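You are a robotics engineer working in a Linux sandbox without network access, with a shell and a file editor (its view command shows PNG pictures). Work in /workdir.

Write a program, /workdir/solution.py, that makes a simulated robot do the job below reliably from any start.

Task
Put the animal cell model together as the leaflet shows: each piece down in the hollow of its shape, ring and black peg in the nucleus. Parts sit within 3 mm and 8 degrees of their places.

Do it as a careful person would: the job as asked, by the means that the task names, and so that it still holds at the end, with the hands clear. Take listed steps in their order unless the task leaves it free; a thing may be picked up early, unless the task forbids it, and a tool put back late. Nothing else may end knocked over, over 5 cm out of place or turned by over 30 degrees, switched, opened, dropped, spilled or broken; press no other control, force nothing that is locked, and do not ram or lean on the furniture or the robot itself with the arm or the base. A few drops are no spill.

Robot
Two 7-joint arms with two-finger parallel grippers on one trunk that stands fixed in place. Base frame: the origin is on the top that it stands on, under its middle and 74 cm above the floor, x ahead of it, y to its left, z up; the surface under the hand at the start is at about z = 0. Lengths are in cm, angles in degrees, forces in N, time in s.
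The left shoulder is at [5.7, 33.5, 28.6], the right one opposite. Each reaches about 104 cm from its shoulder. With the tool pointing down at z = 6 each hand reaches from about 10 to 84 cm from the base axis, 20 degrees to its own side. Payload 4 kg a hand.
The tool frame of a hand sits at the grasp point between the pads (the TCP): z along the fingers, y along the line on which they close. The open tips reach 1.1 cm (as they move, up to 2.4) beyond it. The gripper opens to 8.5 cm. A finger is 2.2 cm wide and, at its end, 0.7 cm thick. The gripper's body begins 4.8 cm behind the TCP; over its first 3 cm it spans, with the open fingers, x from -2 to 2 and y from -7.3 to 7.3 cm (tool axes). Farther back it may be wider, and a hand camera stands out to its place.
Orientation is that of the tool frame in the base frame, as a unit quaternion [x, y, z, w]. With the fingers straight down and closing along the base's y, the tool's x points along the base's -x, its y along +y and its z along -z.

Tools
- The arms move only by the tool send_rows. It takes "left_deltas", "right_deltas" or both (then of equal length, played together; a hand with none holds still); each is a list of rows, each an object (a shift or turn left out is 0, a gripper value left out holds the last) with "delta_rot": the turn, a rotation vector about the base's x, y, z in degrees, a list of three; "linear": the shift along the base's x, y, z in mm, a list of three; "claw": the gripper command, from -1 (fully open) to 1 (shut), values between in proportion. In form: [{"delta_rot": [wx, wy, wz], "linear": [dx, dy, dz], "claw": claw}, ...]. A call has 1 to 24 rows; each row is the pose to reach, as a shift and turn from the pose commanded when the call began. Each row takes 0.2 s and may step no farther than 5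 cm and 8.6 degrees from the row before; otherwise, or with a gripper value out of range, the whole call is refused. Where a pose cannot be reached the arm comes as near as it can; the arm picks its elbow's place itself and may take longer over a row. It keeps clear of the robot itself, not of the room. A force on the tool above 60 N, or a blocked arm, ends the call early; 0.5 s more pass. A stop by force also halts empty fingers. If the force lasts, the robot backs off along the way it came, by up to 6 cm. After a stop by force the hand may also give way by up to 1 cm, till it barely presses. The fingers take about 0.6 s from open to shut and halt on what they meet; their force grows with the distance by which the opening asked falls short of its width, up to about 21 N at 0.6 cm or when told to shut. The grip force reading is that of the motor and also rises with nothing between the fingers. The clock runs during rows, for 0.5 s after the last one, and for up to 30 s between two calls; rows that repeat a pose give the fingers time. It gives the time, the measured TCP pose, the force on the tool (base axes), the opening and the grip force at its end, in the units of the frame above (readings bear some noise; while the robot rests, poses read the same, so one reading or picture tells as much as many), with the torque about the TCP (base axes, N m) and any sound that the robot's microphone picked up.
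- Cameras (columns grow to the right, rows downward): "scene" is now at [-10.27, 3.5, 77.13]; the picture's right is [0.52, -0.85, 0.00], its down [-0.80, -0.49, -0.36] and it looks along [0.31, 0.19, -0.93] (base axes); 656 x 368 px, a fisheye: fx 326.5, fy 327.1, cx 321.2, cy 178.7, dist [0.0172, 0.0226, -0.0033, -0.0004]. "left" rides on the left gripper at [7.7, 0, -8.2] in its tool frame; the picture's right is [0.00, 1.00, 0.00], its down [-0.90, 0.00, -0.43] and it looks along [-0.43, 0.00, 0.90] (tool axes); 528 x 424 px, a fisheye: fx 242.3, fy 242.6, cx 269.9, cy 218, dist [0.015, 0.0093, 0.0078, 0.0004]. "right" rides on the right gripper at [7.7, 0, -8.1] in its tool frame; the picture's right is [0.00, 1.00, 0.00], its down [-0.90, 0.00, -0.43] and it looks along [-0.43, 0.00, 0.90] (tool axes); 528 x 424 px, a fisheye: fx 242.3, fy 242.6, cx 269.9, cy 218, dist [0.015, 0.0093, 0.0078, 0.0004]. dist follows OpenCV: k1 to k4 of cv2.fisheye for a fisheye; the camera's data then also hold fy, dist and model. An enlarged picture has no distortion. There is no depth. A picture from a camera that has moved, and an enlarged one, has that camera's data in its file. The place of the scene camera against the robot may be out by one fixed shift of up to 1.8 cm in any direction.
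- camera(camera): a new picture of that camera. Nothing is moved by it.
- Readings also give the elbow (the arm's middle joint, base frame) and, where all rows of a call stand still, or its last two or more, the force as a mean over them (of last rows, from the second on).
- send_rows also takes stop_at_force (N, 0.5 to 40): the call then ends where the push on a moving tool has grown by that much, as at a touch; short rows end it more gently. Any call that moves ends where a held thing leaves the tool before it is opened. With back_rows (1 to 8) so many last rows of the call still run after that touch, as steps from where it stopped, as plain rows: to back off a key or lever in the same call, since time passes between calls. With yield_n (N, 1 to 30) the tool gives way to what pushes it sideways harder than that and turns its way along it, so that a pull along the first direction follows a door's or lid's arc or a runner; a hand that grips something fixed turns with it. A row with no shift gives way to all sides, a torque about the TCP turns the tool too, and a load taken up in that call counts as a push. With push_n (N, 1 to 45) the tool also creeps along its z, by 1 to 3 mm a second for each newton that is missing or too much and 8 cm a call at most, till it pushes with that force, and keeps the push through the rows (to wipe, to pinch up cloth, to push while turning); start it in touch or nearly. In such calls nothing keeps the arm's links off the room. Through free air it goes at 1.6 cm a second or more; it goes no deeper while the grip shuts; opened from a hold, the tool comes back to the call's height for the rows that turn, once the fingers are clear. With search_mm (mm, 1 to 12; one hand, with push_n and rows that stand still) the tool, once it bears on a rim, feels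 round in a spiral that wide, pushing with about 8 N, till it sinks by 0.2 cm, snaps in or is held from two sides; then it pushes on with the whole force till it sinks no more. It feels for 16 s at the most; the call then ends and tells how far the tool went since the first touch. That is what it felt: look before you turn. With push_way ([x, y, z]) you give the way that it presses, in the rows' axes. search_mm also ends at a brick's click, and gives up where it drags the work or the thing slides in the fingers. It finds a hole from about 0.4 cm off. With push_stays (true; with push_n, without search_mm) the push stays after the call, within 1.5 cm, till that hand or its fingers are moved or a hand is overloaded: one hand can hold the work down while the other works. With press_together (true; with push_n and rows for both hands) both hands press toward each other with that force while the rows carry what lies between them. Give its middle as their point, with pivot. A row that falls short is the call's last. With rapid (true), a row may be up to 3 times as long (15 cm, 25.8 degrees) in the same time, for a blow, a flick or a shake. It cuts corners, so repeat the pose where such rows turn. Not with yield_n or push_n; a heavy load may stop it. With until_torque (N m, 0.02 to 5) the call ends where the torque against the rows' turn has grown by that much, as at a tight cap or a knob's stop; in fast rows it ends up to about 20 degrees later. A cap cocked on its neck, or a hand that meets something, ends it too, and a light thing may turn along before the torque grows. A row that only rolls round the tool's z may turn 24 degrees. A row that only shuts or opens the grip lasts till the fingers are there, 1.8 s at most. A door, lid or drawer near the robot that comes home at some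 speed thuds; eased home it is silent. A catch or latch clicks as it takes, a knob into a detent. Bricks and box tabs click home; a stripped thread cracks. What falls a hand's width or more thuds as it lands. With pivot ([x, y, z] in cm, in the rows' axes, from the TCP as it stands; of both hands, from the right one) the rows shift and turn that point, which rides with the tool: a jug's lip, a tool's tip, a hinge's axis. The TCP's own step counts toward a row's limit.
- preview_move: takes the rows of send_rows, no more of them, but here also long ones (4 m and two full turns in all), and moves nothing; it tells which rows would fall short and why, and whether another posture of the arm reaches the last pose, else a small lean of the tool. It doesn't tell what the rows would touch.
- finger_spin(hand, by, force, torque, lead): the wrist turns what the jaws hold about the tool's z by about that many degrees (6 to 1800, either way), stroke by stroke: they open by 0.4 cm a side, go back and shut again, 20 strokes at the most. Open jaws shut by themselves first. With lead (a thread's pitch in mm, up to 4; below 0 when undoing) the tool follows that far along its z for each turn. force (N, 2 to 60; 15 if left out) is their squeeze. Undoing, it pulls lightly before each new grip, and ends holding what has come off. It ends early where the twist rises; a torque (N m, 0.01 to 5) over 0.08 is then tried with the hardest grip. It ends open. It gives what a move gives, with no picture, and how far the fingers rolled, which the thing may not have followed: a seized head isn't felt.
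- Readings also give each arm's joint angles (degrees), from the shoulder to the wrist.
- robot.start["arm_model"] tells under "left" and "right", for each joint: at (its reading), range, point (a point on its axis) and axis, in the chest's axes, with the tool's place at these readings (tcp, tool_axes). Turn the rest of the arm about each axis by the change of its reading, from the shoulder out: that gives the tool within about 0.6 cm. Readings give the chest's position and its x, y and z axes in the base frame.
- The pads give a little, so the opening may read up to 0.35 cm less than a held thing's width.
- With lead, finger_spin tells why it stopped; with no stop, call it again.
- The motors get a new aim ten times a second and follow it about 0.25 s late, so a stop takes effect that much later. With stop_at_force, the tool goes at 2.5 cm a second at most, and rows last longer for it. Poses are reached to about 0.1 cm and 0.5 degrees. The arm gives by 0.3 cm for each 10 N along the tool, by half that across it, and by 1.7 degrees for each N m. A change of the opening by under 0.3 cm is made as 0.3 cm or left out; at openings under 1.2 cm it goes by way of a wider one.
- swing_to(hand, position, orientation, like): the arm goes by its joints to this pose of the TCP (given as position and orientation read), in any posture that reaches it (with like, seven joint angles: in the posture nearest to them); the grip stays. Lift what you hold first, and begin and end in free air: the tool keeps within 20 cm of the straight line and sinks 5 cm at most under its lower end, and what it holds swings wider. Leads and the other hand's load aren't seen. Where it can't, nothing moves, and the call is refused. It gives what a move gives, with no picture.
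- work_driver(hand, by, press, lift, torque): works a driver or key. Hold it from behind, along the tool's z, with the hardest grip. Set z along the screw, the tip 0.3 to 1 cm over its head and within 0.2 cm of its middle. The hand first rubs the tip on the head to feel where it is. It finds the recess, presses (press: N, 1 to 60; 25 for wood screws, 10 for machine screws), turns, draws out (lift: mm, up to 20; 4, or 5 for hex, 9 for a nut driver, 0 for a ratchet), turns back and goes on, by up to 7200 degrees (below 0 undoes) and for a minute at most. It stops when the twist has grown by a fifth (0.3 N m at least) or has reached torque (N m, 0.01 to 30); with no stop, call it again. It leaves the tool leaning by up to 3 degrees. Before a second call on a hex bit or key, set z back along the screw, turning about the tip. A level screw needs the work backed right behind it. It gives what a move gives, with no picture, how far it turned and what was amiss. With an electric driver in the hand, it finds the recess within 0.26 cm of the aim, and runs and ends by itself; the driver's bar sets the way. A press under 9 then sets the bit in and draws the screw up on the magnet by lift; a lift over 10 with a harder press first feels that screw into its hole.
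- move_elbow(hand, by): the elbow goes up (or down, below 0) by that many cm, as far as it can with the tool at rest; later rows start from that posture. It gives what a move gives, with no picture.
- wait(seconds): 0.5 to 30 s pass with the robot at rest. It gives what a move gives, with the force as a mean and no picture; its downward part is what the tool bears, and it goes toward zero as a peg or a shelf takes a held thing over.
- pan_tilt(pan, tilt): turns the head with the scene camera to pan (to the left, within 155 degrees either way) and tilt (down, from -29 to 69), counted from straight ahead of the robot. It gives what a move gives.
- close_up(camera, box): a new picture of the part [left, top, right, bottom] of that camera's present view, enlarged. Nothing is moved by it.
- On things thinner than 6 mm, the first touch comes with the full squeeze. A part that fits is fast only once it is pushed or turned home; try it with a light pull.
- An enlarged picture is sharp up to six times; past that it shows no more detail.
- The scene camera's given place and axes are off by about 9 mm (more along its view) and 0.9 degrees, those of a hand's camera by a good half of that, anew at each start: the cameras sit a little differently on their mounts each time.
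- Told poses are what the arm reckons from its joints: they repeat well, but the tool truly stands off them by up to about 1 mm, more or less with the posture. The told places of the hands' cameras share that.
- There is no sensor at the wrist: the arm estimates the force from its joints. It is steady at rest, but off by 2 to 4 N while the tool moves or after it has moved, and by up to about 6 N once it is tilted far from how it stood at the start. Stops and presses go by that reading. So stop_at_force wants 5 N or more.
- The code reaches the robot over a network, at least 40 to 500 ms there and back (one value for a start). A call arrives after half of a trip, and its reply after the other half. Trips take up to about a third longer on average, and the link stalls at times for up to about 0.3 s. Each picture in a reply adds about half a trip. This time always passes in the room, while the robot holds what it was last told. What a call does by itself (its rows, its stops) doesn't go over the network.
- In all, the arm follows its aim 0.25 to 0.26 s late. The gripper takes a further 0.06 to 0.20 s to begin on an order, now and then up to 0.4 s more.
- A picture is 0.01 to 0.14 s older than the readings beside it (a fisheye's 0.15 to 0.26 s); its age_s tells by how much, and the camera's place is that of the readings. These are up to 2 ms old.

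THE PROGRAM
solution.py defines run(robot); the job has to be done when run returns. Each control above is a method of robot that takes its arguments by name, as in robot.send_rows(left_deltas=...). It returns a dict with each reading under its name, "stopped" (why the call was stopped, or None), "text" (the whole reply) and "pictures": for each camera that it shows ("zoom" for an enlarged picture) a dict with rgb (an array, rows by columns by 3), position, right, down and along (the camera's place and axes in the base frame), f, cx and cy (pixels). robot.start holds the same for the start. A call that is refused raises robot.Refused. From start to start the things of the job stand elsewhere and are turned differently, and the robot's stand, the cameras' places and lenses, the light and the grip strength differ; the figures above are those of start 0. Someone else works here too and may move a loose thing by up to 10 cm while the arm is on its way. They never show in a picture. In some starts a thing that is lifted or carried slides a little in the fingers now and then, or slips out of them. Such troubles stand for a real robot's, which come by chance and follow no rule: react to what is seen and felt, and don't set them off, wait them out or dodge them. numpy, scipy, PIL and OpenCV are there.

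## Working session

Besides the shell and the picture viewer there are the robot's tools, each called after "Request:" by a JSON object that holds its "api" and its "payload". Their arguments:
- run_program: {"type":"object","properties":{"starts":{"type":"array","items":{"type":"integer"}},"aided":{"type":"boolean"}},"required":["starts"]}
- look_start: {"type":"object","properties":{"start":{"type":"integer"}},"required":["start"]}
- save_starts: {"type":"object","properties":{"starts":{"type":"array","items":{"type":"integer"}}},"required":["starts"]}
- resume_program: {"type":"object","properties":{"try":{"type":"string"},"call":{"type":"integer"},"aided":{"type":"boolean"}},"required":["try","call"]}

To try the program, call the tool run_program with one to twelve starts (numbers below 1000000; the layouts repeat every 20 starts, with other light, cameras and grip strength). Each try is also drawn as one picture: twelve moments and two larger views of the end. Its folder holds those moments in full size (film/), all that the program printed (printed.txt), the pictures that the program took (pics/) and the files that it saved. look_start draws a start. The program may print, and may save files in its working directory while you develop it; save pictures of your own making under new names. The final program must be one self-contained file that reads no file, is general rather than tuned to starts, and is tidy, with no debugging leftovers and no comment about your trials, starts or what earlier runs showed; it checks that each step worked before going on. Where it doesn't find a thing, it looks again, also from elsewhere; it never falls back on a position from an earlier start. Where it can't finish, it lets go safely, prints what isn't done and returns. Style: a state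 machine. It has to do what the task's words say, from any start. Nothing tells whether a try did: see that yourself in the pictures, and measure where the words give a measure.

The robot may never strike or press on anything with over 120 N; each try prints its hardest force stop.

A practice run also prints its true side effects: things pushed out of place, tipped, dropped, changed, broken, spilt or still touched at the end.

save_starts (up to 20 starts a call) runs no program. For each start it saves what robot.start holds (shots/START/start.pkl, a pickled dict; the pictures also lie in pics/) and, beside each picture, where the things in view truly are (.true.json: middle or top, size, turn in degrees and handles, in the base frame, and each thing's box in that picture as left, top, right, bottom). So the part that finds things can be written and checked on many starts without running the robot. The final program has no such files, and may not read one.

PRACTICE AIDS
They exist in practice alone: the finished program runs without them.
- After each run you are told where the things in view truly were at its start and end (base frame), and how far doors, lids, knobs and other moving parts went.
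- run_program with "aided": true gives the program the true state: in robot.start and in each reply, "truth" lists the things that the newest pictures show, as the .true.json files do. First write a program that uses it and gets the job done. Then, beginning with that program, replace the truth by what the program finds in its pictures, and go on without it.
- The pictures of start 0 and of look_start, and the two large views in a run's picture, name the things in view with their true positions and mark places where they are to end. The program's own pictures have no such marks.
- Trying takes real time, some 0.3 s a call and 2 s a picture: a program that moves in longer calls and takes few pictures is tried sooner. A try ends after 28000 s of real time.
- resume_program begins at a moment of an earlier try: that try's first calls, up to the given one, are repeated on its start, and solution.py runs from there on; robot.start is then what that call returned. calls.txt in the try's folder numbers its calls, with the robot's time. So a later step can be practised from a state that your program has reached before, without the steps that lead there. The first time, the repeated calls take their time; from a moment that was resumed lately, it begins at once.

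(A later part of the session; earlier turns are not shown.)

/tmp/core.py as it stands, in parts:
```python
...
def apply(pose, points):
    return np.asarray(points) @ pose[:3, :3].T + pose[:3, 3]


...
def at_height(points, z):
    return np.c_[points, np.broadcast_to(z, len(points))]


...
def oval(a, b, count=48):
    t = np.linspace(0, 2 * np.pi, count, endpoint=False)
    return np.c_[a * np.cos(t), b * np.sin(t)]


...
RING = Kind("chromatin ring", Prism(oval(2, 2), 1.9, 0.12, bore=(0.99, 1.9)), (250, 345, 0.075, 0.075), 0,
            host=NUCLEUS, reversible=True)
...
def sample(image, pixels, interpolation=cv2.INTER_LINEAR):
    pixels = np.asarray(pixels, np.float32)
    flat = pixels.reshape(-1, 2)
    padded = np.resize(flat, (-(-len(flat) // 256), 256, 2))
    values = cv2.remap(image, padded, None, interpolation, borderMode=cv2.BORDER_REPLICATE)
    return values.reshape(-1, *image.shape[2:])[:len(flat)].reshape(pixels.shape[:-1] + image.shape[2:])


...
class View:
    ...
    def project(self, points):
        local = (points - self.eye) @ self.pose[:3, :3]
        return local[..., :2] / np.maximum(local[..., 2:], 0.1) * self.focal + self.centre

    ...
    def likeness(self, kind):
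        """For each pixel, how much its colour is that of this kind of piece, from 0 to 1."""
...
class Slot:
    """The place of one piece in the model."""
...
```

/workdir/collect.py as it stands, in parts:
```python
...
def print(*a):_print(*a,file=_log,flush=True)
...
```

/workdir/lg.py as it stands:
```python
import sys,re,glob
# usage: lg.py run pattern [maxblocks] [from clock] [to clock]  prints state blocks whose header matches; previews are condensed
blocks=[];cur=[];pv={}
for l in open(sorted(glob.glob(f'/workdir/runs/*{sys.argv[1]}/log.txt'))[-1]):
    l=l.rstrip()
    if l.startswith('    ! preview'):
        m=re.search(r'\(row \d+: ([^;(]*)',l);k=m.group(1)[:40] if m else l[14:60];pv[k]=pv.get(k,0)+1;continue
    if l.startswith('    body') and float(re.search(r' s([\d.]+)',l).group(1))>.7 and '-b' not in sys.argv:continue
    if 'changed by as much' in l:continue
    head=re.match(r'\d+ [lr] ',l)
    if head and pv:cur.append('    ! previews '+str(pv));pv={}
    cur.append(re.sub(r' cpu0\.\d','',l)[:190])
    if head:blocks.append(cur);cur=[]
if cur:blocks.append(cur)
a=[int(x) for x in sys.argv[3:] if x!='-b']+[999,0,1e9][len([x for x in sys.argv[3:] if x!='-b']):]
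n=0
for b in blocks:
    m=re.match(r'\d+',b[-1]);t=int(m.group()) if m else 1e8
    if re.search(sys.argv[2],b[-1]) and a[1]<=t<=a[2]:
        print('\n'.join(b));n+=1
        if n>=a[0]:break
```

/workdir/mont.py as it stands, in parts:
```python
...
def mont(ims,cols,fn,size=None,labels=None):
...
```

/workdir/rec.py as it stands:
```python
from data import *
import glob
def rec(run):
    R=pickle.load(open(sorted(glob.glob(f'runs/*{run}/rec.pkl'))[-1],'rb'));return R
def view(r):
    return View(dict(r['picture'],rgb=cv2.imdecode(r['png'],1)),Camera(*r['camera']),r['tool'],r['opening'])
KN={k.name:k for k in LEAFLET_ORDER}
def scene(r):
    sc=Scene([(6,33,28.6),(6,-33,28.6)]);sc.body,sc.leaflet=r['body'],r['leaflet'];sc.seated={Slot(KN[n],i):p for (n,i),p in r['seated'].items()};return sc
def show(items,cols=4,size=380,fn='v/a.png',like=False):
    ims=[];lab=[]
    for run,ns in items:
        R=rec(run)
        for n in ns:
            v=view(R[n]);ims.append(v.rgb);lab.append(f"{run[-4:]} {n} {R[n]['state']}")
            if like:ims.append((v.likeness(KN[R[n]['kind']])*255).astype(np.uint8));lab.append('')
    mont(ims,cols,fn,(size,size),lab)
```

Request:
{"api": "run_program", "payload": {"starts": [226,231,229,222,224,227,230,232,234,235,239,221], "aided": true}}

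```text
start 226: the program ran to its end; ended at 1108 s after 897 calls; force stops 0; side effects: none; picture: runs/014_start226/film.png
truly, at the start (base frame, cm): model nucleus middle [38.1, 27.2, 1.8], turned 100.0 degrees; rough reticulum middle [45.6, 43.3, 1.9], turned -109.0 degrees; smooth reticulum middle [31.6, -23.4, 1.9], turned 156.0 degrees; golgi body middle [51.6, -30.7, 1.6], turned -1.0 degrees; model mitochondrion middle [50.4, 32.4, 1.9], turned -48.0 degrees; model mitochondrion middle [50.9, -24.9, 1.6], turned 150.0 degrees; model mitochondrion middle [34.4, -36.5, 1.7], turned -71.0 degrees; model lysosome middle [37.8, 38.4, 1.9], turned -123.0 degrees; model lysosome middle [43.2, -32.6, 1.9], turned -46.0 degrees; model peroxisome middle [38.4, -28.6, 1.9], turned -28.0 degrees; model vacuole middle [25.9, 35.5, 1.9], turned -101.0 degrees; model centrosome middle [22.9, -29.7, 1.9], turned 55.0 degrees; chromatin ring middle [21.0, 44.3, 1.4], turned -118.0 degrees; model nucleolus middle [51.7, 23.4, 0.8], turned -168.0 degrees; cell model body middle [33.7, 6.2, 1.7], turned -89.0 degrees; parts board middle [35.0, -23.5, 0.3], turned -90.0 degrees
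truly, at the end (base frame, cm): model nucleus middle [34.4, 7.9, 3.6], turned 41.0 degrees; rough reticulum middle [38.1, 10.2, 3.7], turned -59.0 degrees; smooth reticulum middle [39.6, 0.8, 3.7], turned -108.0 degrees; golgi body middle [33.0, 0.7, 3.7], turned 171.0 degrees; model mitochondrion middle [32.2, 17.9, 3.7], turned 11.0 degrees; model mitochondrion middle [35.5, -4.3, 3.7], turned -154.0 degrees; model mitochondrion middle [26.3, 4.6, 3.7], turned 96.0 degrees; model lysosome middle [38.7, 16.1, 3.7], turned -167.0 degrees; model lysosome middle [30.4, -4.6, 3.7], turned 15.0 degrees; model peroxisome middle [27.6, -0.8, 3.7], turned 41.0 degrees; model vacuole middle [27.9, 14.8, 3.7], turned -124.0 degrees; model centrosome middle [27.9, 10.1, 3.7], turned -74.0 degrees; chromatin ring middle [34.4, 7.8, 5.0], turned 97.0 degrees; model nucleolus middle [34.4, 7.8, 5.6], turned -89.0 degrees; cell model body middle [33.7, 6.2, 1.7], turned -89.0 degrees; parts board middle [36.1, 37.4, 0.3], turned -91.0 degrees
14 seated; clock 1108 real 1237 chro:check>INSPE chro:inspe>CHOOS chro:choos>SEEK chro:seek>CHOOS chro:choos>SEEK chro:seek>CHOOS chro:inspe>CHOOS chro:choos>SEEK chro:seek>CHOOS chro:inspe>CHOOS chro:choos>SEEK chro:seek>CHOOS chro:inspe>CHOOS chro:inspe>CHOOS chro:choos>SEEK chro:seek>CHOOS cent:inser>ALIGN mito:inspe>CHOOS mito:inspe>CHOOS mito:choos>SEEK mito:seek>CHOOS mito:choos>SEEK mito:seek>CHOOS mito:inspe>CHOOS mito:inspe>CHOOS pero:revie>CHOOS chro:choos>SEEK chro:seek>CHOOS chro:inspe>CHOOS blac:carry>SET_D blac:s

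start 231: the program ran to its end; ended at 799 s after 465 calls; force stops 0; side effects: none; picture: runs/014_start231/film.png
truly, at the start (base frame, cm): model nucleus middle [30.7, 46.8, 1.8], turned 81.0 degrees; rough reticulum middle [15.4, 52.4, 1.8], turned 168.0 degrees; smooth reticulum middle [42.1, -16.9, 1.9], turned -167.0 degrees; golgi body middle [37.9, -25.3, 1.9], turned -122.0 degrees; model mitochondrion middle [31.4, 55.6, 1.3], turned -135.0 degrees; model mitochondrion middle [32.2, -14.7, 1.9], turned 117.0 degrees; model mitochondrion middle [22.9, -28.6, 1.9], turned 77.0 degrees; model lysosome middle [44.7, 29.7, 1.9], turned -134.0 degrees; model lysosome middle [45.5, -27.9, 1.3], turned 97.0 degrees; model peroxisome middle [29.5, -28.9, 1.9], turned 44.0 degrees; model vacuole middle [20.8, 41.6, 1.9], turned -5.0 degrees; model centrosome middle [14.3, -9.8, 1.7], turned 135.0 degrees; chromatin ring middle [39.0, 32.7, 1.6], turned 2.0 degrees; model nucleolus middle [23.0, 33.7, 2.2], turned 113.0 degrees; cell model body middle [26.9, 11.4, 1.7], turned 165.0 degrees; leaflet middle [57.5, 12.0, 13.3], turned -90.0 degrees
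truly, at the end (base frame, cm): model nucleus middle [28.3, 10.3, 3.6], turned -54.0 degrees; rough reticulum middle [29.5, 6.1, 3.7], turned -165.0 degrees; smooth reticulum middle [20.1, 7.2, 3.7], turned 145.0 degrees; golgi body middle [21.8, 13.7, 3.7], turned 65.0 degrees; model mitochondrion middle [16.2, 12.6, 3.7], turned 100.0 degrees; model mitochondrion middle [38.5, 9.6, 3.7], turned -95.0 degrees; model mitochondrion middle [27.3, 19.0, 3.7], turned -11.0 degrees; model lysosome middle [35.0, 3.8, 3.7], turned 165.0 degrees; model lysosome middle [17.5, 17.6, 3.7], turned 80.0 degrees; model peroxisome middle [21.8, 19.1, 3.7], turned 115.0 degrees; model vacuole middle [36.8, 14.6, 3.7], turned -50.0 degrees; model centrosome middle [32.1, 15.9, 3.7], turned -180.0 degrees; chromatin ring middle [28.3, 10.3, 5.0], turned -88.0 degrees; model nucleolus middle [28.3, 10.3, 5.6], turned 68.0 degrees; cell model body middle [26.9, 11.4, 1.7], turned 165.0 degrees; parts board middle [31.0, 41.2, 0.3], turned -90.0 degrees
14 seated; clock 799 real 829 cent:plan>INSPE

start 229: the program ran to its end; ended at 714 s after 515 calls; force stops 0; side effects: none; picture: runs/014_start229/film.png
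truly, at the start (base frame, cm): model nucleus middle [33.9, 19.3, 1.8], turned 82.0 degrees; rough reticulum middle [38.4, 37.3, 1.9], turned 101.0 degrees; smooth reticulum middle [43.3, -30.7, 1.9], turned -9.0 degrees; golgi body middle [43.0, -41.2, 1.9], turned -70.0 degrees; model mitochondrion middle [30.9, 31.2, 1.9], turned 36.0 degrees; model mitochondrion middle [29.7, -23.7, 1.9], turned -60.0 degrees; model mitochondrion middle [25.6, -47.3, 1.1], turned -159.0 degrees; model lysosome middle [43.1, 23.4, 1.9], turned -68.0 degrees; model lysosome middle [25.5, -33.5, 1.9], turned -90.0 degrees; model peroxisome middle [30.6, -41.3, 1.9], turned 123.0 degrees; model vacuole middle [18.2, 30.8, 1.9], turned -99.0 degrees; model centrosome middle [22.3, -21.6, 1.9], turned -39.0 degrees; chromatin ring middle [22.0, 16.8, 1.6], turned 33.0 degrees; model nucleolus middle [23.0, 25.3, 2.2], turned -42.0 degrees; cell model body middle [25.9, -1.9, 1.7], turned -168.0 degrees; leaflet middle [57.5, -3.0, 13.3], turned -90.0 degrees
truly, at the end (base frame, cm): model nucleus middle [27.7, -2.2, 3.6], turned 18.0 degrees; rough reticulum middle [30.7, -5.4, 3.7], turned -138.0 degrees; smooth reticulum middle [21.8, -8.7, 3.7], turned 172.0 degrees; golgi body middle [20.3, -2.2, 3.7], turned 92.0 degrees; model mitochondrion middle [23.0, 5.2, 3.7], turned 17.0 degrees; model mitochondrion middle [37.0, 2.0, 3.7], turned -68.0 degrees; model mitochondrion middle [15.9, -5.7, 3.7], turned 127.0 degrees; model lysosome middle [14.8, -0.6, 3.7], turned -178.0 degrees; model lysosome middle [36.6, -4.9, 3.7], turned -124.0 degrees; model peroxisome middle [17.9, 2.8, 3.7], turned -98.0 degrees; model vacuole middle [33.2, 5.5, 3.7], turned -22.0 degrees;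 model centrosome middle [28.5, 4.6, 3.7], turned -153.0 degrees; chromatin ring middle [27.7, -2.2, 5.0], turned -15.0 degrees; model nucleolus middle [27.7, -2.3, 5.6], turned -104.0 degrees; cell model body middle [25.9, -1.9, 1.7], turned -168.0 degrees; parts board middle [30.0, -33.5, 0.3], turned -90.0 degrees
14 seated; clock 714 real 786 golg:inspe>INSPE mito:carry>SET_D mito:set_d>INSPE vacu:carry>SET_D vacu:set_d>INSPE

start 222: the program ran to its end; ended at 626 s after 481 calls; force stops 0; side effects: none; picture: runs/014_start222/film.png
truly, at the start (base frame, cm): model nucleus middle [34.3, 44.5, 1.8], turned 175.0 degrees; rough reticulum middle [44.9, 37.5, 1.9], turned -83.0 degrees; smooth reticulum middle [48.4, -13.5, 1.9], turned -12.0 degrees; golgi body middle [45.4, -33.2, 1.9], turned 51.0 degrees; model mitochondrion middle [19.1, 44.3, 1.3], turned 95.0 degrees; model mitochondrion middle [34.5, -13.0, 1.9], turned 77.0 degrees; model mitochondrion middle [20.0, -32.0, 1.7], turned 7.0 degrees; model lysosome middle [28.7, 37.4, 1.9], turned 39.0 degrees; model lysosome middle [30.7, -23.0, 1.9], turned -90.0 degrees; model peroxisome middle [31.8, -33.2, 1.9], turned -126.0 degrees; model vacuole middle [19.8, 25.1, 1.3], turned 168.0 degrees; model centrosome middle [21.2, -13.6, 1.9], turned 65.0 degrees; chromatin ring middle [36.9, 31.4, 1.6], turned -155.0 degrees; model nucleolus middle [35.4, 38.0, 2.2], turned 55.0 degrees; cell model body middle [35.0, 7.0, 1.7], turned -90.0 degrees; leaflet middle [62.5, 7.0, 13.3], turned -90.0 degrees
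truly, at the end (base frame, cm): model nucleus middle [35.5, 8.8, 3.6], turned 84.0 degrees; rough reticulum middle [39.4, 10.9, 3.7], turned -61.0 degrees; smooth reticulum middle [40.8, 1.5, 3.7], turned -110.0 degrees; golgi body middle [34.1, 1.5, 3.7], turned 170.0 degrees; model mitochondrion middle [36.6, -3.6, 3.7], turned -156.0 degrees; model mitochondrion middle [27.5, 5.6, 3.7], turned 95.0 degrees; model mitochondrion middle [33.5, 18.7, 3.7], turned 9.0 degrees; model lysosome middle [40.3, 16.8, 3.7], turned -36.0 degrees; model lysosome middle [31.4, -3.6, 3.7], turned -105.0 degrees; model peroxisome middle [28.7, 0.2, 3.7], turned -80.0 degrees; model vacuole middle [29.3, 15.8, 3.7], turned -125.0 degrees; model centrosome middle [29.2, 11.0, 3.7], turned -75.0 degrees; chromatin ring middle [35.5, 8.7, 5.0], turned 129.0 degrees; model nucleolus middle [35.5, 8.7, 5.6], turned -37.0 degrees; cell model body middle [35.0, 7.0, 1.7], turned -90.0 degrees; parts board middle [35.4, 39.2, 0.3], turned -94.0 degrees
14 seated; clock 626 real 702 pero:inser>ALIGN

start 224: the program ran to its end; ended at 672 s after 492 calls; force stops 0; side effects: none; picture: runs/014_start224/film.png
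truly, at the start (base frame, cm): model nucleus middle [23.6, 27.9, 1.8], turned -134.0 degrees; rough reticulum middle [46.9, 39.6, 1.9], turned -108.0 degrees; smooth reticulum middle [48.2, -31.6, 1.9], turned -113.0 degrees; golgi body middle [44.8, -39.5, 1.9], turned -54.0 degrees; model mitochondrion middle [40.2, 37.0, 1.9], turned 104.0 degrees; model mitochondrion middle [38.6, -32.6, 1.9], turned -92.0 degrees; model mitochondrion middle [41.1, -46.8, 1.5], turned 158.0 degrees; model lysosome middle [44.1, 30.4, 1.9], turned 103.0 degrees; model lysosome middle [30.8, -32.1, 1.9], turned -96.0 degrees; model peroxisome middle [38.4, -40.3, 1.9], turned -113.0 degrees; model vacuole middle [27.7, 19.8, 1.9], turned 55.0 degrees; model centrosome middle [23.7, -41.2, 1.9], turned 140.0 degrees; chromatin ring middle [20.8, 37.0, 1.4], turned -39.0 degrees; model nucleolus middle [44.1, 16.2, 2.2], turned -28.0 degrees; cell model body middle [27.5, -2.8, 1.7], turned 163.0 degrees; leaflet middle [62.5, -3.0, 13.3], turned -90.0 degrees
truly, at the end (base frame, cm): model nucleus middle [28.9, -3.9, 3.6], turned 149.0 degrees; rough reticulum middle [29.9, -8.3, 3.7], turned -166.0 degrees; smooth reticulum middle [20.5, -6.8, 3.7], turned 143.0 degrees; golgi body middle [22.4, -0.3, 3.7], turned 63.0 degrees; model mitochondrion middle [16.9, -1.3, 3.7], turned 99.0 degrees; model mitochondrion middle [39.1, -4.9, 3.7], turned -96.0 degrees; model mitochondrion middle [28.2, 4.8, 3.7], turned -12.0 degrees; model lysosome middle [18.2, 3.6, 3.7], turned 11.0 degrees; model lysosome middle [35.3, -10.7, 3.7], turned -99.0 degrees; model peroxisome middle [22.6, 5.2, 3.7], turned -67.0 degrees; model vacuole middle [37.5, 0.1, 3.7], turned -52.0 degrees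; model centrosome middle [32.8, 1.5, 3.7], turned 178.0 degrees; chromatin ring middle [28.9, -4.0, 5.0], turned -114.0 degrees; model nucleolus middle [28.8, -4.0, 5.6], turned -76.0 degrees; cell model body middle [27.5, -2.8, 1.7], turned 163.0 degrees; parts board middle [35.3, -32.6, 0.3], turned -96.0 degrees
14 seated; clock 672 real 741 chro:carry>DROPP chro:dropp>CHOOS

start 227: the program ran to its end; ended at 684 s after 444 calls; force stops 0; side effects: none; picture: runs/014_start227/film.png
truly, at the start (base frame, cm): model nucleus middle [20.7, 41.5, 1.8], turned -89.0 degrees; rough reticulum middle [41.8, 44.0, 1.9], turned -178.0 degrees; smooth reticulum middle [51.3, -24.5, 1.5], turned -163.0 degrees; golgi body middle [43.9, -34.5, 1.9], turned -120.0 degrees; model mitochondrion middle [33.7, 24.7, 1.9], turned -174.0 degrees; model mitochondrion middle [43.1, -27.2, 1.9], turned 33.0 degrees; model mitochondrion middle [21.8, -28.5, 1.9], turned 161.0 degrees; model lysosome middle [19.3, 26.6, 1.3], turned 104.0 degrees; model lysosome middle [52.0, -34.0, 1.3], turned 98.0 degrees; model peroxisome middle [31.9, -37.6, 1.9], turned -29.0 degrees; model vacuole middle [31.4, 40.3, 1.9], turned 10.0 degrees; model centrosome middle [29.7, -22.0, 1.9], turned 70.0 degrees; chromatin ring middle [40.2, 22.9, 1.6], turned 170.0 degrees; model nucleolus middle [34.4, 32.5, 2.2], turned -94.0 degrees; cell model body middle [36.1, 1.0, 1.7], turned 85.0 degrees; leaflet middle [61.7, 4.1, 13.3], turned -88.0 degrees
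truly, at the end (base frame, cm): model nucleus middle [35.3, -0.7, 3.6], turned -79.0 degrees; rough reticulum middle [31.3, -2.5, 3.7], turned 115.0 degrees; smooth reticulum middle [30.7, 7.0, 3.7], turned 66.0 degrees; golgi body middle [37.5, 6.4, 3.7], turned -15.0 degrees; model mitochondrion middle [36.4, -10.7, 3.7], turned -174.0 degrees; model mitochondrion middle [35.3, 11.7, 3.7], turned 20.0 degrees; model mitochondrion middle [43.7, 1.8, 3.7], turned -90.0 degrees; model lysosome middle [40.6, 11.3, 3.7], turned 39.0 degrees; model lysosome middle [30.0, -8.4, 3.7], turned -176.0 degrees; model peroxisome middle [42.8, 7.3, 3.7], turned 35.0 degrees; model vacuole middle [41.0, -8.1, 3.7], turned -129.0 degrees; model centrosome middle [41.5, -3.4, 3.7], turned 100.0 degrees; chromatin ring middle [35.3, -0.7, 5.0], turned 105.0 degrees; model nucleolus middle [35.3, -0.6, 5.6], turned 171.0 degrees; cell model body middle [36.1, 1.0, 1.7], turned 85.0 degrees; parts board middle [35.0, 32.5, 0.3], turned -90.0 degrees
14 seated; clock 684 real 723

start 230: the program ran to its end; ended at 658 s after 456 calls; force stops 0; side effects: none; picture: runs/014_start230/film.png
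truly, at the start (base frame, cm): model nucleus middle [20.8, 27.8, 1.8], turned 76.0 degrees; rough reticulum middle [45.6, 46.4, 1.8], turned 159.0 degrees; smooth reticulum middle [36.5, -15.0, 1.9], turned 142.0 degrees; golgi body middle [41.6, -31.6, 1.9], turned 56.0 degrees; model mitochondrion middle [33.0, 41.2, 1.9], turned 65.0 degrees; model mitochondrion middle [27.8, -14.7, 1.9], turned 58.0 degrees; model mitochondrion middle [21.6, -17.5, 1.9], turned 159.0 degrees; model lysosome middle [30.5, 46.7, 1.9], turned 0.0 degrees; model lysosome middle [25.5, -23.5, 1.9], turned -90.0 degrees; model peroxisome middle [28.9, -34.2, 1.9], turned 176.0 degrees; model vacuole middle [15.8, 43.4, 1.9], turned -75.0 degrees; model centrosome middle [24.2, -36.6, 1.6], turned -69.0 degrees; chromatin ring middle [19.6, 35.4, 1.6], turned 47.0 degrees; model nucleolus middle [30.0, 50.8, 1.6], turned -37.0 degrees; cell model body middle [23.3, 5.0, 1.7], turned -12.0 degrees; leaflet middle [56.7, 5.7, 13.3], turned -92.0 degrees
truly, at the end (base frame, cm): model nucleus middle [21.8, 6.0, 3.6], turned 63.0 degrees; rough reticulum middle [20.4, 10.2, 3.7], turned 18.0 degrees; smooth reticulum middle [29.9, 9.5, 3.7], turned -32.0 degrees; golgi body middle [28.4, 2.9, 3.7], turned -112.0 degrees; model mitochondrion middle [11.5, 6.2, 3.7], turned 88.0 degrees; model mitochondrion middle [23.2, -2.7, 3.7], turned 173.0 degrees; model mitochondrion middle [34.0, 4.4, 3.7], turned -77.0 degrees; model lysosome middle [14.8, 12.1, 3.7], turned -13.0 degrees; model lysosome middle [33.0, -0.7, 3.7], turned -103.0 degrees; model peroxisome middle [28.6, -2.6, 3.7], turned 178.0 degrees; model vacuole middle [13.5, 1.4, 3.7], turned 133.0 degrees; model centrosome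 middle [18.2, 0.2, 3.7], turned 2.0 degrees; chromatin ring middle [21.8, 5.9, 5.0], turned 34.0 degrees; model nucleolus middle [21.8, 5.9, 5.6], turned 145.0 degrees; cell model body middle [23.3, 5.0, 1.7], turned -12.0 degrees; parts board middle [29.6, 37.7, 0.3], turned -91.0 degrees
14 seated; clock 658 real 715

start 232: the program ran to its end; ended at 595 s after 483 calls; force stops 0; side effects: none; picture: runs/014_start232/film.png
truly, at the start (base frame, cm): model nucleus middle [18.8, 25.0, 1.8], turned 142.0 degrees; rough reticulum middle [39.8, 32.2, 1.9], turned -98.0 degrees; smooth reticulum middle [36.0, -25.2, 1.9], turned 90.0 degrees; golgi body middle [37.0, -41.9, 1.9], turned 110.0 degrees; model mitochondrion middle [26.7, 32.2, 1.9], turned 52.0 degrees; model mitochondrion middle [36.1, -34.2, 1.9], turned -2.0 degrees; model mitochondrion middle [19.5, -44.4, 1.9], turned 83.0 degrees; model lysosome middle [29.7, 14.3, 1.5], turned 8.0 degrees; model lysosome middle [30.5, -39.3, 1.9], turned -48.0 degrees; model peroxisome middle [46.4, -43.7, 1.3], turned -27.0 degrees; model vacuole middle [16.7, 17.5, 1.9], turned -160.0 degrees; model centrosome middle [19.0, -24.1, 1.9], turned 15.0 degrees; chromatin ring middle [16.0, 39.2, 1.4], turned -111.0 degrees; model nucleolus middle [27.8, 18.0, 2.2], turned -1.0 degrees; cell model body middle [30.0, -3.0, 1.7], turned -90.0 degrees; leaflet middle [56.7, -1.7, 13.3], turned -93.0 degrees
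truly, at the end (base frame, cm): model nucleus middle [30.6, -1.4, 3.6], turned 67.0 degrees; rough reticulum middle [34.4, 0.9, 3.7], turned -61.0 degrees; smooth reticulum middle [35.8, -8.6, 3.7], turned -109.0 degrees; golgi body middle [29.0, -8.5, 3.7], turned 170.0 degrees; model mitochondrion middle [28.5, 8.7, 3.7], turned 10.0 degrees; model mitochondrion middle [22.5, -4.4, 3.7], turned 95.0 degrees; model mitochondrion middle [31.5, -13.6, 3.7], turned -155.0 degrees; model lysosome middle [35.2, 6.9, 3.7], turned -4.0 degrees; model lysosome middle [26.3, -13.7, 3.7], turned -3.0 degrees; model peroxisome middle [23.7, -9.9, 3.7], turned -20.0 degrees; model vacuole middle [24.3, 5.7, 3.7], turned -125.0 degrees; model centrosome middle [24.2, 0.9, 3.7], turned -74.0 degrees; chromatin ring middle [30.6, -1.4, 5.0], turned -148.0 degrees; model nucleolus middle [30.7, -1.4, 5.6], turned -47.0 degrees; cell model body middle [30.0, -3.0, 1.7], turned -90.0 degrees; parts board middle [30.0, -33.5, 0.3], turned -90.0 degrees
14 seated; clock 595 real 722 chro:plan>INSPE cent:inser>ALIGN lyso:inser>ALIGN

start 234: the program ran to its end; ended at 818 s after 508 calls; force stops 0; side effects: none; picture: runs/014_start234/film.png
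truly, at the start (base frame, cm): model nucleus middle [34.1, 35.2, 1.8], turned 83.0 degrees; rough reticulum middle [35.9, 47.6, 1.9], turned 106.0 degrees; smooth reticulum middle [50.8, -21.4, 1.6], turned -75.0 degrees; golgi body middle [48.7, -29.0, 1.9], turned -92.0 degrees; model mitochondrion middle [21.6, 42.9, 1.9], turned 121.0 degrees; model mitochondrion middle [47.2, -13.3, 1.9], turned -27.0 degrees; model mitochondrion middle [31.0, -36.2, 1.7], turned -125.0 degrees; model lysosome middle [40.7, 36.7, 1.9], turned 142.0 degrees; model lysosome middle [44.4, -33.3, 1.9], turned -157.0 degrees; model peroxisome middle [36.9, -28.7, 1.9], turned -5.0 degrees; model vacuole middle [19.3, 24.3, 1.3], turned -35.0 degrees; model centrosome middle [22.7, -17.1, 1.9], turned -65.0 degrees; chromatin ring middle [25.6, 35.6, 1.6], turned 37.0 degrees; model nucleolus middle [27.7, 47.6, 2.2], turned 16.0 degrees; cell model body middle [35.0, 7.0, 1.7], turned -90.0 degrees; parts board middle [35.0, -23.5, 0.3], turned -90.0 degrees
truly, at the end (base frame, cm): model nucleus middle [35.6, 8.6, 3.6], turned -8.0 degrees; rough reticulum middle [39.5, 10.9, 3.7], turned -60.0 degrees; smooth reticulum middle [40.8, 1.4, 3.7], turned -110.0 degrees; golgi body middle [34.1, 1.5, 3.7], turned 169.0 degrees; model mitochondrion middle [27.5, 5.6, 3.7], turned 95.0 degrees; model mitochondrion middle [33.6, 18.6, 3.7], turned 9.0 degrees; model mitochondrion middle [36.5, -3.7, 3.7], turned -155.0 degrees; model lysosome middle [40.2, 16.8, 3.7], turned 96.0 degrees; model lysosome middle [31.5, -3.7, 3.7], turned -159.0 degrees; model peroxisome middle [28.7, 0.1, 3.7], turned 40.0 degrees; model vacuole middle [29.3, 15.7, 3.7], turned 54.0 degrees; model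 centrosome middle [29.3, 10.9, 3.7], turned -75.0 degrees; chromatin ring middle [35.5, 8.6, 5.0], turned 37.0 degrees; model nucleolus middle [35.5, 8.6, 5.6], turned -75.0 degrees; cell model body middle [35.0, 7.0, 1.7], turned -90.0 degrees; parts board middle [33.5, 39.5, 0.3], turned -84.0 degrees
14 seated; clock 817 real 835 blac:align>PUT_B blac:put_b>SET_D blac:set_d>INSPE blac:inspe>CHOOS golg:choos>SEEK golg:seek>CHOOS golg:choos>SEEK golg:seek>CHOOS

start 235: the program ran to its end; ended at 843 s after 643 calls; force stops 0; side effects: none; picture: runs/014_start235/film.png
truly, at the start (base frame, cm): model nucleus middle [30.7, 22.8, 1.8], turned -24.0 degrees; rough reticulum middle [40.1, 38.3, 1.9], turned -95.0 degrees; smooth reticulum middle [47.3, -28.9, 1.6], turned -56.0 degrees; golgi body middle [30.9, -38.6, 1.9], turned 89.0 degrees; model mitochondrion middle [24.7, 33.3, 1.9], turned -174.0 degrees; model mitochondrion middle [31.0, -28.2, 1.9], turned 93.0 degrees; model mitochondrion middle [23.6, -16.3, 1.8], turned 86.0 degrees; model lysosome middle [44.2, 27.8, 1.9], turned 118.0 degrees; model lysosome middle [38.1, -37.9, 1.9], turned 31.0 degrees; model peroxisome middle [44.7, -39.2, 1.9], turned -138.0 degrees; model vacuole middle [16.1, 45.6, 1.6], turned 144.0 degrees; model centrosome middle [17.9, -23.1, 1.9], turned 34.0 degrees; chromatin ring middle [16.7, 35.6, 1.6], turned -83.0 degrees; model nucleolus middle [29.7, 32.2, 2.2], turned -35.0 degrees; cell model body middle [21.5, 4.7, 1.7], turned 179.0 degrees; leaflet middle [57.5, 2.0, 13.3], turned -90.0 degrees
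truly, at the end (base frame, cm): model nucleus middle [23.2, 4.0, 3.6], turned -86.0 degrees; rough reticulum middle [25.4, 0.2, 3.7], turned -151.0 degrees; smooth reticulum middle [16.0, -1.0, 3.7], turned 159.0 degrees; golgi body middle [16.1, 5.7, 3.7], turned 79.0 degrees; model mitochondrion middle [33.2, 5.9, 3.7], turned -81.0 degrees; model mitochondrion middle [10.9, 3.3, 3.7], turned 114.0 degrees; model mitochondrion middle [20.1, 12.3, 3.7], turned 4.0 degrees; model lysosome middle [31.2, -0.7, 3.7], turned 26.0 degrees; model lysosome middle [10.9, 8.4, 3.7], turned -152.0 degrees; model peroxisome middle [14.8, 11.1, 3.7], turned -109.0 degrees; model vacuole middle [30.3, 10.2, 3.7], turned -35.0 degrees; model centrosome middle [25.5, 10.3, 3.7], turned -166.0 degrees; chromatin ring middle [23.2, 4.1, 5.0], turned -54.0 degrees; model nucleolus middle [23.3, 4.0, 5.6], turned -81.0 degrees; cell model body middle [21.6, 4.7, 1.7], turned 179.0 degrees; parts board middle [30.6, 33.1, 0.3], turned -87.0 degrees
14 seated; clock 843 real 965 roug:grasp>DROPP roug:dropp>CHOOS mito:grasp>DROPP mito:dropp>CHOOS mito:carry>SET_D mito:set_d>INSPE mito:carry>SET_D mito:set_d>INSPE mito:inspe>CHOOS mito:choos>SEEK mito:seek>CHOOS mito:choos>SEEK mito:seek>CHOOS pero:inser>ALIGN

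start 239: the program ran to its end; ended at 928 s after 656 calls; force stops 0; side effects: none; picture: runs/014_start239/film.png
truly, at the start (base frame, cm): model nucleus middle [16.9, 28.6, 1.8], turned 24.0 degrees; rough reticulum middle [43.4, 43.8, 1.8], turned -49.0 degrees; smooth reticulum middle [35.0, -13.9, 1.3], turned 95.0 degrees; golgi body middle [38.2, -39.1, 1.9], turned 56.0 degrees; model mitochondrion middle [14.7, 45.0, 1.3], turned -114.0 degrees; model mitochondrion middle [27.0, -20.6, 1.9], turned 154.0 degrees; model mitochondrion middle [16.6, -22.5, 1.9], turned -165.0 degrees; model lysosome middle [41.1, 28.3, 1.9], turned 13.0 degrees; model lysosome middle [47.3, -36.6, 1.3], turned -36.0 degrees; model peroxisome middle [27.0, -36.8, 1.9], turned -110.0 degrees; model vacuole middle [43.4, 21.7, 1.9], turned 172.0 degrees; model centrosome middle [14.2, -40.3, 1.6], turned 156.0 degrees; chromatin ring middle [23.4, 45.3, 1.4], turned 78.0 degrees; model nucleolus middle [33.1, 24.2, 2.2], turned 85.0 degrees; cell model body middle [23.0, 3.5, 1.7], turned 170.0 degrees; leaflet middle [57.4, 1.2, 13.3], turned -89.0 degrees
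truly, at the end (base frame, cm): model nucleus middle [24.6, 2.5, 3.6], turned 43.0 degrees; rough reticulum middle [26.1, -1.6, 3.7], turned -161.0 degrees; smooth reticulum middle [16.5, -1.2, 3.7], turned 151.0 degrees; golgi body middle [17.7, 5.3, 3.7], turned 69.0 degrees; model mitochondrion middle [22.9, 11.1, 3.7], turned -4.0 degrees; model mitochondrion middle [12.2, 3.7, 3.7], turned 105.0 degrees; model mitochondrion middle [34.8, 2.7, 3.7], turned -91.0 degrees; model lysosome middle [31.7, -3.3, 3.7], turned -28.0 degrees; model lysosome middle [13.2, 8.9, 3.7], turned -48.0 degrees; model peroxisome middle [17.3, 10.8, 3.7], turned -60.0 degrees; model vacuole middle [32.7, 7.6, 3.7], turned 135.0 degrees; model centrosome middle [27.8, 8.4, 3.7], turned -175.0 degrees; chromatin ring middle [24.6, 2.5, 5.0], turned -128.0 degrees; model nucleolus middle [24.6, 2.6, 5.6], turned 30.0 degrees; cell model body middle [23.0, 3.5, 1.7], turned 170.0 degrees; parts board middle [29.9, 32.5, 0.3], turned -90.0 degrees
14 seated; clock 928 real 981 chro:grasp>INSPE chro:inspe>CHOOS roug:carry>DROPP roug:dropp>CHOOS smoo:carry>DROPP smoo:dropp>CHOOS smoo:carry>SET_D smoo:set_d>INSPE smoo:grasp>DROPP smoo:dropp>CHOOS smoo:carry>SET_D smoo:set_d>INSPE cent:carry>SET_D cent:set_d>INSPE mito:carry>SET_D mito:set_d>INSPE mito:inspe>INSPE mito:inser>ALIGN

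start 221: the program ran to its end; ended at 638 s after 479 calls; force stops 0; side effects: none; picture: runs/014_start221/film.png
truly, at the start (base frame, cm): model nucleus middle [36.0, 45.9, 1.8], turned 4.0 degrees; rough reticulum middle [47.8, 49.2, 1.9], turned -33.0 degrees; smooth reticulum middle [33.9, -25.7, 1.9], turned 132.0 degrees; golgi body middle [43.4, -33.4, 1.9], turned -123.0 degrees; model mitochondrion middle [43.2, 38.6, 1.9], turned 155.0 degrees; model mitochondrion middle [45.2, -23.5, 1.9], turned -33.0 degrees; model mitochondrion middle [18.2, -13.8, 1.1], turned -71.0 degrees; model lysosome middle [23.0, 43.8, 1.9], turned 123.0 degrees; model lysosome middle [50.7, -33.5, 1.3], turned -44.0 degrees; model peroxisome middle [31.0, -33.1, 1.9], turned -178.0 degrees; model vacuole middle [21.8, 49.4, 1.9], turned 154.0 degrees; model centrosome middle [22.1, -31.0, 1.9], turned -114.0 degrees; chromatin ring middle [23.0, 32.7, 1.6], turned 46.0 degrees; model nucleolus middle [29.8, 33.3, 2.2], turned -71.0 degrees; cell model body middle [28.7, 7.5, 1.7], turned 27.0 degrees; leaflet middle [62.5, 7.0, 13.3], turned -90.0 degrees
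truly, at the end (base frame, cm): model nucleus middle [26.9, 7.3, 3.6], turned -134.0 degrees; rough reticulum middle [23.2, 9.7, 3.7], turned 58.0 degrees; smooth reticulum middle [31.0, 15.2, 3.7], turned 8.0 degrees; golgi body middle [34.1, 9.2, 3.7], turned -73.0 degrees; model mitochondrion middle [18.9, 1.0, 3.7], turned 127.0 degrees; model mitochondrion middle [33.5, 1.5, 3.7], turned -148.0 degrees; model mitochondrion middle [37.4, 13.9, 3.7], turned -38.0 degrees; model lysosome middle [17.6, 7.7, 3.7], turned 90.0 degrees; model lysosome middle [39.8, 9.3, 3.7], turned -17.0 degrees; model peroxisome middle [37.7, 5.1, 3.7], turned -143.0 degrees; model vacuole middle [23.5, -1.5, 3.7], turned -7.0 degrees; model centrosome middle [27.8, 0.7, 3.7], turned 42.0 degrees; chromatin ring middle [26.9, 7.3, 5.0], turned 11.0 degrees; model nucleolus middle [26.9, 7.3, 5.6], turned -44.0 degrees; cell model body middle [28.7, 7.5, 1.7], turned 27.0 degrees; parts board middle [35.2, 38.1, 0.3], turned -91.0 degrees
14 seated; clock 638 real 723 mito:carry>SET_D mito:set_d>INSPE
```

```bash
cd /workdir && python3 lg.py 014_start226 'chroma|black|review' 70 | cut -c1-150 | head -150
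```

```text
99 l chroma choose->INSPECT [21.0, 44.0, 2.0]
    fit [27, 28] q0.84 [21.09, 44.26, 1.36] lean 14
106 l chroma inspect->PLAN
106 l chroma plan->GRASP slot [34.0, 8.0] tilt 16/30 w4.00 +1.7/1.2 c9.9
    refit [29] chroma q0.90 n96 [-0.01, 0.07, 0.0] [-0.0, 0.0, 0.0]
    feel True [0.07, 0.02, -0.06] F [-0.8, 0.1, 0.8] w 5.68
    grip 0 -> 3.96 31.6
116 l chroma grasp->CARRY
122 l chroma carry->ALIGN
    held 30 chroma q0.76 n50 [-0.02, 0.01, -0.02] [0.0, 0.1, 0.0]
    feel True [-0.03, 0.01, -0.02] F [-0.6, -1.1, 1.4] w 3.96
    held 31 chroma q0.79 n51 [0.01, -0.03, 0.0] [-0.0, -0.2, -0.0]
    feel True [0.02, 0.09, 0.02] F [-1.5, -1.4, 1.5] w 3.96
126 l chroma align->INSERT
    feel True [-0.0, -0.05, 0.01] F [-1.0, -0.8, 3.0] w 3.96
    grip 5.2 -> 5.16 0.2
131 l chroma insert->CHECK
    refit [32] chroma q0.66 n96 [-0.0, -0.02, 0.0] [0.0, 0.0, 0.0]
    refit [32] chroma q0.64 n96 [-0.0, -0.02, 0.0] [-0.0, 0.0, 0.0]
    refit [33, 34] chroma q0.53 n216 [0.01, -0.01, 0.23] [2.3, 1.7, -0.0]
    refit [33, 34] chroma q0.54 n212 [0.0, -0.01, 0.24] [2.3, 1.8, -0.0]
    refit [33, 34, 35] chroma q0.46 n324 [0.03, -0.02, 0.26] [1.6, 0.8, -0.0]
    refit [33, 34, 35] chroma q0.43 n312 [0.03, -0.01, 0.3] [2.1, 1.9, 0.1]
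139 l chroma check->INSPECT
144 l chroma inspect->CHOOSE
144 l chroma choose->SEEK
150 l chroma seek->CHOOSE
150 l chroma choose->SEEK
197 l chroma seek->CHOOSE cpu4.7
197 l chroma choose->INSPECT [34.0, 8.0, 4.0]
204 l chroma inspect->CHOOSE
204 l chroma choose->SEEK
240 l chroma seek->CHOOSE cpu4.7
240 l chroma choose->INSPECT [34.0, 8.0, 4.0]
250 l chroma inspect->CHOOSE
250 l chroma choose->SEEK
291 l chroma seek->CHOOSE cpu4.8
291 l chroma choose->INSPECT [35.0, 8.0, 4.0]
296 l chroma inspect->CHOOSE
296 l chroma choose->INSPECT [51.0, 23.0, 2.0]
302 l chroma inspect->CHOOSE
302 l chroma choose->SEEK
302 l chroma seek->CHOOSE
    body [241] [0.19, -0.27, -0.0] 0.6 s0.39 n217
    refit [242] nucleu q0.56 n144 [-0.04, 0.02, 0.0] [-0.0, -0.0, -0.0]
    refit [242] nucleu q0.56 n144 [-0.04, 0.02, 0.0] [-0.0, -0.0, -0.0]
    refit [242] rough  q0.75 n178 [0.02, 0.01, 0.0] [-0.0, 0.0, 0.1]
    refit [242] rough  q0.75 n178 [0.02, 0.01, 0.0] [-0.0, 0.0, 0.1]
    refit [242] centro q0.42 n52 [0.04, 0.01, 0.0] [-0.0, -0.0, -4.7]
    refit [242] centro q0.42 n52 [0.04, 0.01, 0.0] [-0.0, -0.0, -4.7]
    refit [243, 244] centro q0.54 n132 [-0.01, 0.09, -0.07] [2.6, -1.2, 0.8]
    refit [243, 244] centro q0.53 n111 [-0.02, 0.07, -0.11] [4.0, 0.3, -0.2]
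    refit [242] mitoch q0.55 n58 [0.07, 0.02, 0.0] [-0.0, -0.0, -0.2]
    refit [242] mitoch q0.56 n60 [0.07, 0.02, 0.0] [-0.0, -0.0, -0.4]
    refit [242] lysoso q0.79 n44 [-0.05, -0.05, 0.0] [-0.0, -0.0, -0.0]
    refit [242] lysoso q0.79 n44 [-0.05, -0.05, 0.0] [-0.0, -0.0, -0.0]
    refit [242] vacuol q0.72 n50 [-0.02, -0.04, 0.0] [0.0, 0.0, -0.6]
    refit [242] vacuol q0.72 n50 [-0.02, -0.04, 0.0] [0.0, 0.0, -0.6]
    refit [245] smooth q0.78 n92 [-0.04, -0.02, -0.0] [-0.0, -0.0, 1.0]
    refit [245] smooth q0.77 n92 [-0.04, -0.02, -0.0] [-0.0, -0.0, 1.0]
    refit [245] golgi  q0.56 n93 [0.06, -0.02, 0.0] [-0.0, 0.0, 0.1]
    refit [245] golgi  q0.56 n93 [0.06, -0.02, 0.0] [-0.0, 0.0, 0.1]
    refit [245] mitoch q0.64 n50 [-0.07, 0.05, 0.0] [-0.0, -0.0, -0.7]
    refit [245] mitoch q0.64 n50 [-0.07, 0.05, 0.0] [-0.0, -0.0, -0.7]
    refit [245] mitoch q0.57 n46 [0.05, 0.01, 0.0] [-0.0, 0.0, 0.3]
    refit [245] mitoch q0.57 n46 [0.05, 0.01, 0.0] [-0.0, 0.0, 0.2]
    refit [245] lysoso q0.83 n41 [0.0, -0.02, -0.0] [0.0, -0.0, -0.0]
    refit [245] lysoso q0.83 n42 [0.0, -0.02, -0.0] [0.0, -0.0, -0.0]
    refit [245] peroxi q0.59 n49 [-0.08, -0.04, 0.0] [0.0, -0.0, -0.8]
    refit [245] peroxi q0.57 n49 [-0.08, -0.04, 0.0] [0.0, -0.0, -0.7]
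826 r peroxi review->CHOOSE cpu1.4
826 r chroma choose->SEEK
834 r chroma seek->CHOOSE
834 r chroma choose->INSPECT [34.0, 8.0, 4.0]
    fit [248, 249] q0.66 [34.3, 7.95, 5.13] lean 5
839 r chroma inspect->CHOOSE
846 l black  choose->INSPECT [51.0, 23.0, 2.0]
    fit [251, 252] q0.77 [51.72, 23.38, 0.88] lean 90
853 l black  inspect->PLAN
853 l black  plan->GRASP cpu1.8 SPOT [44.0, 52.0] tilt -7/33 w3.20 +1.7/1.2 c18.2
    refit [253] black  q0.85 n52 [-0.06, 0.02, -0.0] [0.0, 0.0, -0.0]
    feel True [0.01, -0.04, -0.02] F [-0.5, -0.5, 2.6] w 4.92
    grip 0 -> 3.2 32.2
869 l black  grasp->CARRY
877 l black  carry->SET_DOWN
    held 254 black  q0.92 n22 [-0.0, 0.0, 0.02] [-0.0, 0.2, 0.0]
    feel True [-0.02, -0.01, -0.0] F [-0.3, -0.7, 2.7] w 3.2
    feel False [-0.08, -0.02, 0.37] F [-1.9, 0.4, 3.3] w 3.2
    grip 4.4 -> 4.4 0.1
886 l black  set_down->INSPECT
    fit [255, 256] q0.73 [44.43, 52.79, 0.9] lean 90
902 l black  inspect->PLAN
902 l black  plan->GRASP SPOT [44.0, 53.0] tilt 60/-30 w1.60 +1.7/1.2 c11.3
    refit [257] black  q0.82 n28 [-0.05, 0.04, -0.0] [0.0, 0.0, -0.0]
    feel True [-0.0, -0.01, -0.07] F [0.1, -0.1, 3.3] w 3.32
    grip 0 -> 1.56 31.6
914 l black  grasp->CARRY
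918 l black  carry->SET_DOWN
    held 258 black  q0.91 n19 [-0.27, 0.02, 0.14] [-0.0, -0.1, 0.0]
    feel True [-0.01, 0.02, -0.08] F [-1.1, -1.4, 2.4] w 1.56
    feel False [0.02, 0.04, 0.3] F [-1.6, -1.0, 2.7] w 1.56
    grip 2.8 -> 2.84 0.0
928 l black  set_down->INSPECT
    fit [259, 260] q0.60 [44.05, 52.96, 1.56] lean 0
    fit [259, 260, 261] q0.59 [44.09, 53.0, 1.66] lean 0
939 l black  inspect->PLAN
939 l black  plan->GRASP slot [34.0, 8.0] tilt 0/0 w1.60 +1.7/1.2 c0.8
    refit [262] black  q0.85 n54 [0.02, -0.01, -0.0] [0.0, -0.0, -0.0]
    feel True [-0.04, 0.04, 0.03] F [0.2, -1.8, 0.4] w 3.32
    grip 0 -> 1.56 31.9
950 l black  grasp->CARRY
954 l black  carry->ALIGN
    held 263 black  q0.90 n23 [-0.03, 0.01, 0.0] [0.0, -0.1, 0.0]
    feel True [0.05, 0.04, 0.07] F [-1.2, -0.2, 2.8] w 1.56
    held 265 black  q0.85 n26 [0.02, 0.01, 0.03] [0.1, 0.3, 0.0]
    feel True [-0.03, 0.06, -0.08] F [-1.0, -0.6, 1.9] w 1.56
959 l black  align->INSERT
    feel True [0.04, -0.01, 0.08] F [0.0, -1.5, 3.1] w 1.56
    grip 2.8 -> 2.84 0.0
964 l black  insert->CHECK
    refit [267] black  q0.69 n35 [0.06, -0.11, 0.0] [-0.0, -0.0, 0.0]
    refit [267] black  q0.69 n35 [0.06, -0.11, 0.0] [-0.0, -0.0, 0.0]
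964 l black  check->CHOOSE
964 l black  choose->REVIEW
    body [269] [0.29, -0.29, -0.0] 0.7 s0.42 n235
    refit [270] nucleu q0.73 n144 [-0.03, -0.0, 0.0] [-0.0, 0.0, -0.0]
    refit [270] nucleu q0.73 n144 [-0.03, -0.0, 0.0] [-0.0, 0.0, -0.0]
    refit [270] rough  q0.79 n174 [0.03, 0.0, 0.0] [0.0, -0.0, 0.0]
    refit [270] rough  q0.79 n173 [0.03, 0.0, 0.0] [0.0, -0.0, 0.0]
    refit [270] centro q0.46 n57 [0.07, 0.01, 0.0] [0.0, -0.0, -4.2]
    refit [270] centro q0.45 n56 [0.08, 0.01, 0.0] [-0.0, -0.0, -4.4]
    refit [271, 272] centro q0.69 n133 [-0.02, 0.0, 0.08] [-0.6, -0.3, 0.0]
    refit [271, 272] centro q0.73 n134 [-0.02, 0.0, 0.08] [-0.6, -0.4, 0.1]
    refit [270] mitoch q0.57 n57 [0.06, 0.0, 0.0] [-0.0, -0.0, -0.3]
    refit [270] mitoch q0.57 n57 [0.06, 0.0, 0.0] [-0.0, -0.0, -0.3]
    refit [270] lysoso q0.91 n38 [-0.06, -0.07, 0.0] [0.0, 0.0, 0.0]
    refit [270] lysoso q0.91 n38 [-0.06, -0.07, 0.0] [0.0, 0.0, 0.0]
    refit [270] vacuol q0.71 n59 [-0.03, -0.06, 0.0] [0.0, -0.0, -0.8]
    refit [270] vacuol q0.71 n59 [-0.03, -0.06, 0.0] [0.0, -0.0, -0.8]
    refit [270] chroma q0.66 n108 [0.01, -0.07, 0.0] [-0.0, 0.0, -0.0]
    refit [270] chroma q0.66 n108 [0.01, -0.07, 0.0] [-0.0, 0.0, -0.0]
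    refit [273, 274] chroma q0.62 n195 [-0.01, 0.02, 0.1] [-0.9, -0.5, 0.0]
    refit [273, 274] chroma q0.63 n196 [-0.01, 0.02, 0.1] [-0.9, -0.5, 0.0]
    refit [273, 274, 276] chroma q0.60 n317 [0.01, 0.01, 0.07] [-1.4, 0.3, 0.0]
    refit [273, 274, 276] chroma q0.57 n324 [0.01, 0.01, 0.08] [-1.3, 0.6, -0.0]
    refit [270] black  q0.43 n38 [-0.05, -0.03, 0.0] [0.0, 0.0, 0.0]
    refit [270] black  q0.38 n39 [-0.02, -0.05, 0.0] [-0.0, 0.0, 0.0]
    refit [277, 278] black  q0.58 n91 [0.03, -0.11, 0.13] [-2.5, -2.1, -0.0]
    refit [277, 278] black  q0.61 n90 [0.02, -0.12, 0.12] [-2.7, -1.6, -0.0]
    refit [279] smooth q0.82 n96 [-0.03, -0.05, -0.0] [0.0, -0.0, 0.9]
```

```bash
cd /workdir && python3 -c "
from rec import *
R=rec('014_start226')
ims=[];ns=(27,32,33,36,248,273)
for n in ns:
    v=view(R[n]);ims+=[v.rgb]
for n in ns:
    v=view(R[n]);ims+=[(v.likeness(RING)*255).astype(np.uint8)]
    sc=scene(R[n]);p=apply(sc.body@Slot(RING,0).pose,at_height(oval(1.5,1.5,8),.95))
    if n==27:p=np.array([21.09, 44.26, 2.3])+at_height(oval(1.5,1.5,8),0)
    print(n,R[n]['side'],R[n]['state'],v.gains.round(2),sample(v.smooth,v.project(p)).round().tolist()[:3],sample(v.rgb,v.project(p)).round().tolist()[:3])
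mont(ims,6,'v/a.png',(260,260),['']*12)"
```

```text
27 left inspect [0.97 1.   0.98] [[177.0, 148.0, 180.0], [201.0, 172.0, 207.0], [196.0, 167.0, 201.0]] [[182, 148, 183], [206, 172, 211], [201, 166, 206]]
32 left check [0.97 1.   0.98] [[249.0, 235.0, 249.0], [255.0, 255.0, 255.0], [253.0, 253.0, 253.0]] [[255, 236, 255], [255, 255, 255], [252, 253, 252]]
33 left check [0.97 1.   0.98] [[255.0, 255.0, 255.0], [255.0, 255.0, 255.0], [255.0, 255.0, 255.0]] [[255, 255, 255], [255, 255, 255], [254, 255, 255]]
36 left inspect [0.97 1.   0.98] [[254.0, 254.0, 254.0], [255.0, 255.0, 255.0], [255.0, 255.0, 255.0]] [[255, 255, 254], [254, 255, 253], [253, 254, 254]]
248 right inspect [1.02 1.   0.95] [[258.0, 230.0, 258.0], [259.0, 233.0, 259.0], [259.0, 231.0, 259.0]] [[253, 231, 255], [254, 232, 254], [255, 231, 255]]
273 left review [0.97 1.   0.98] [[248.0, 247.0, 248.0], [254.0, 254.0, 254.0], [248.0, 241.0, 248.0]] [[254, 247, 255], [255, 255, 255], [254, 241, 254]]
```

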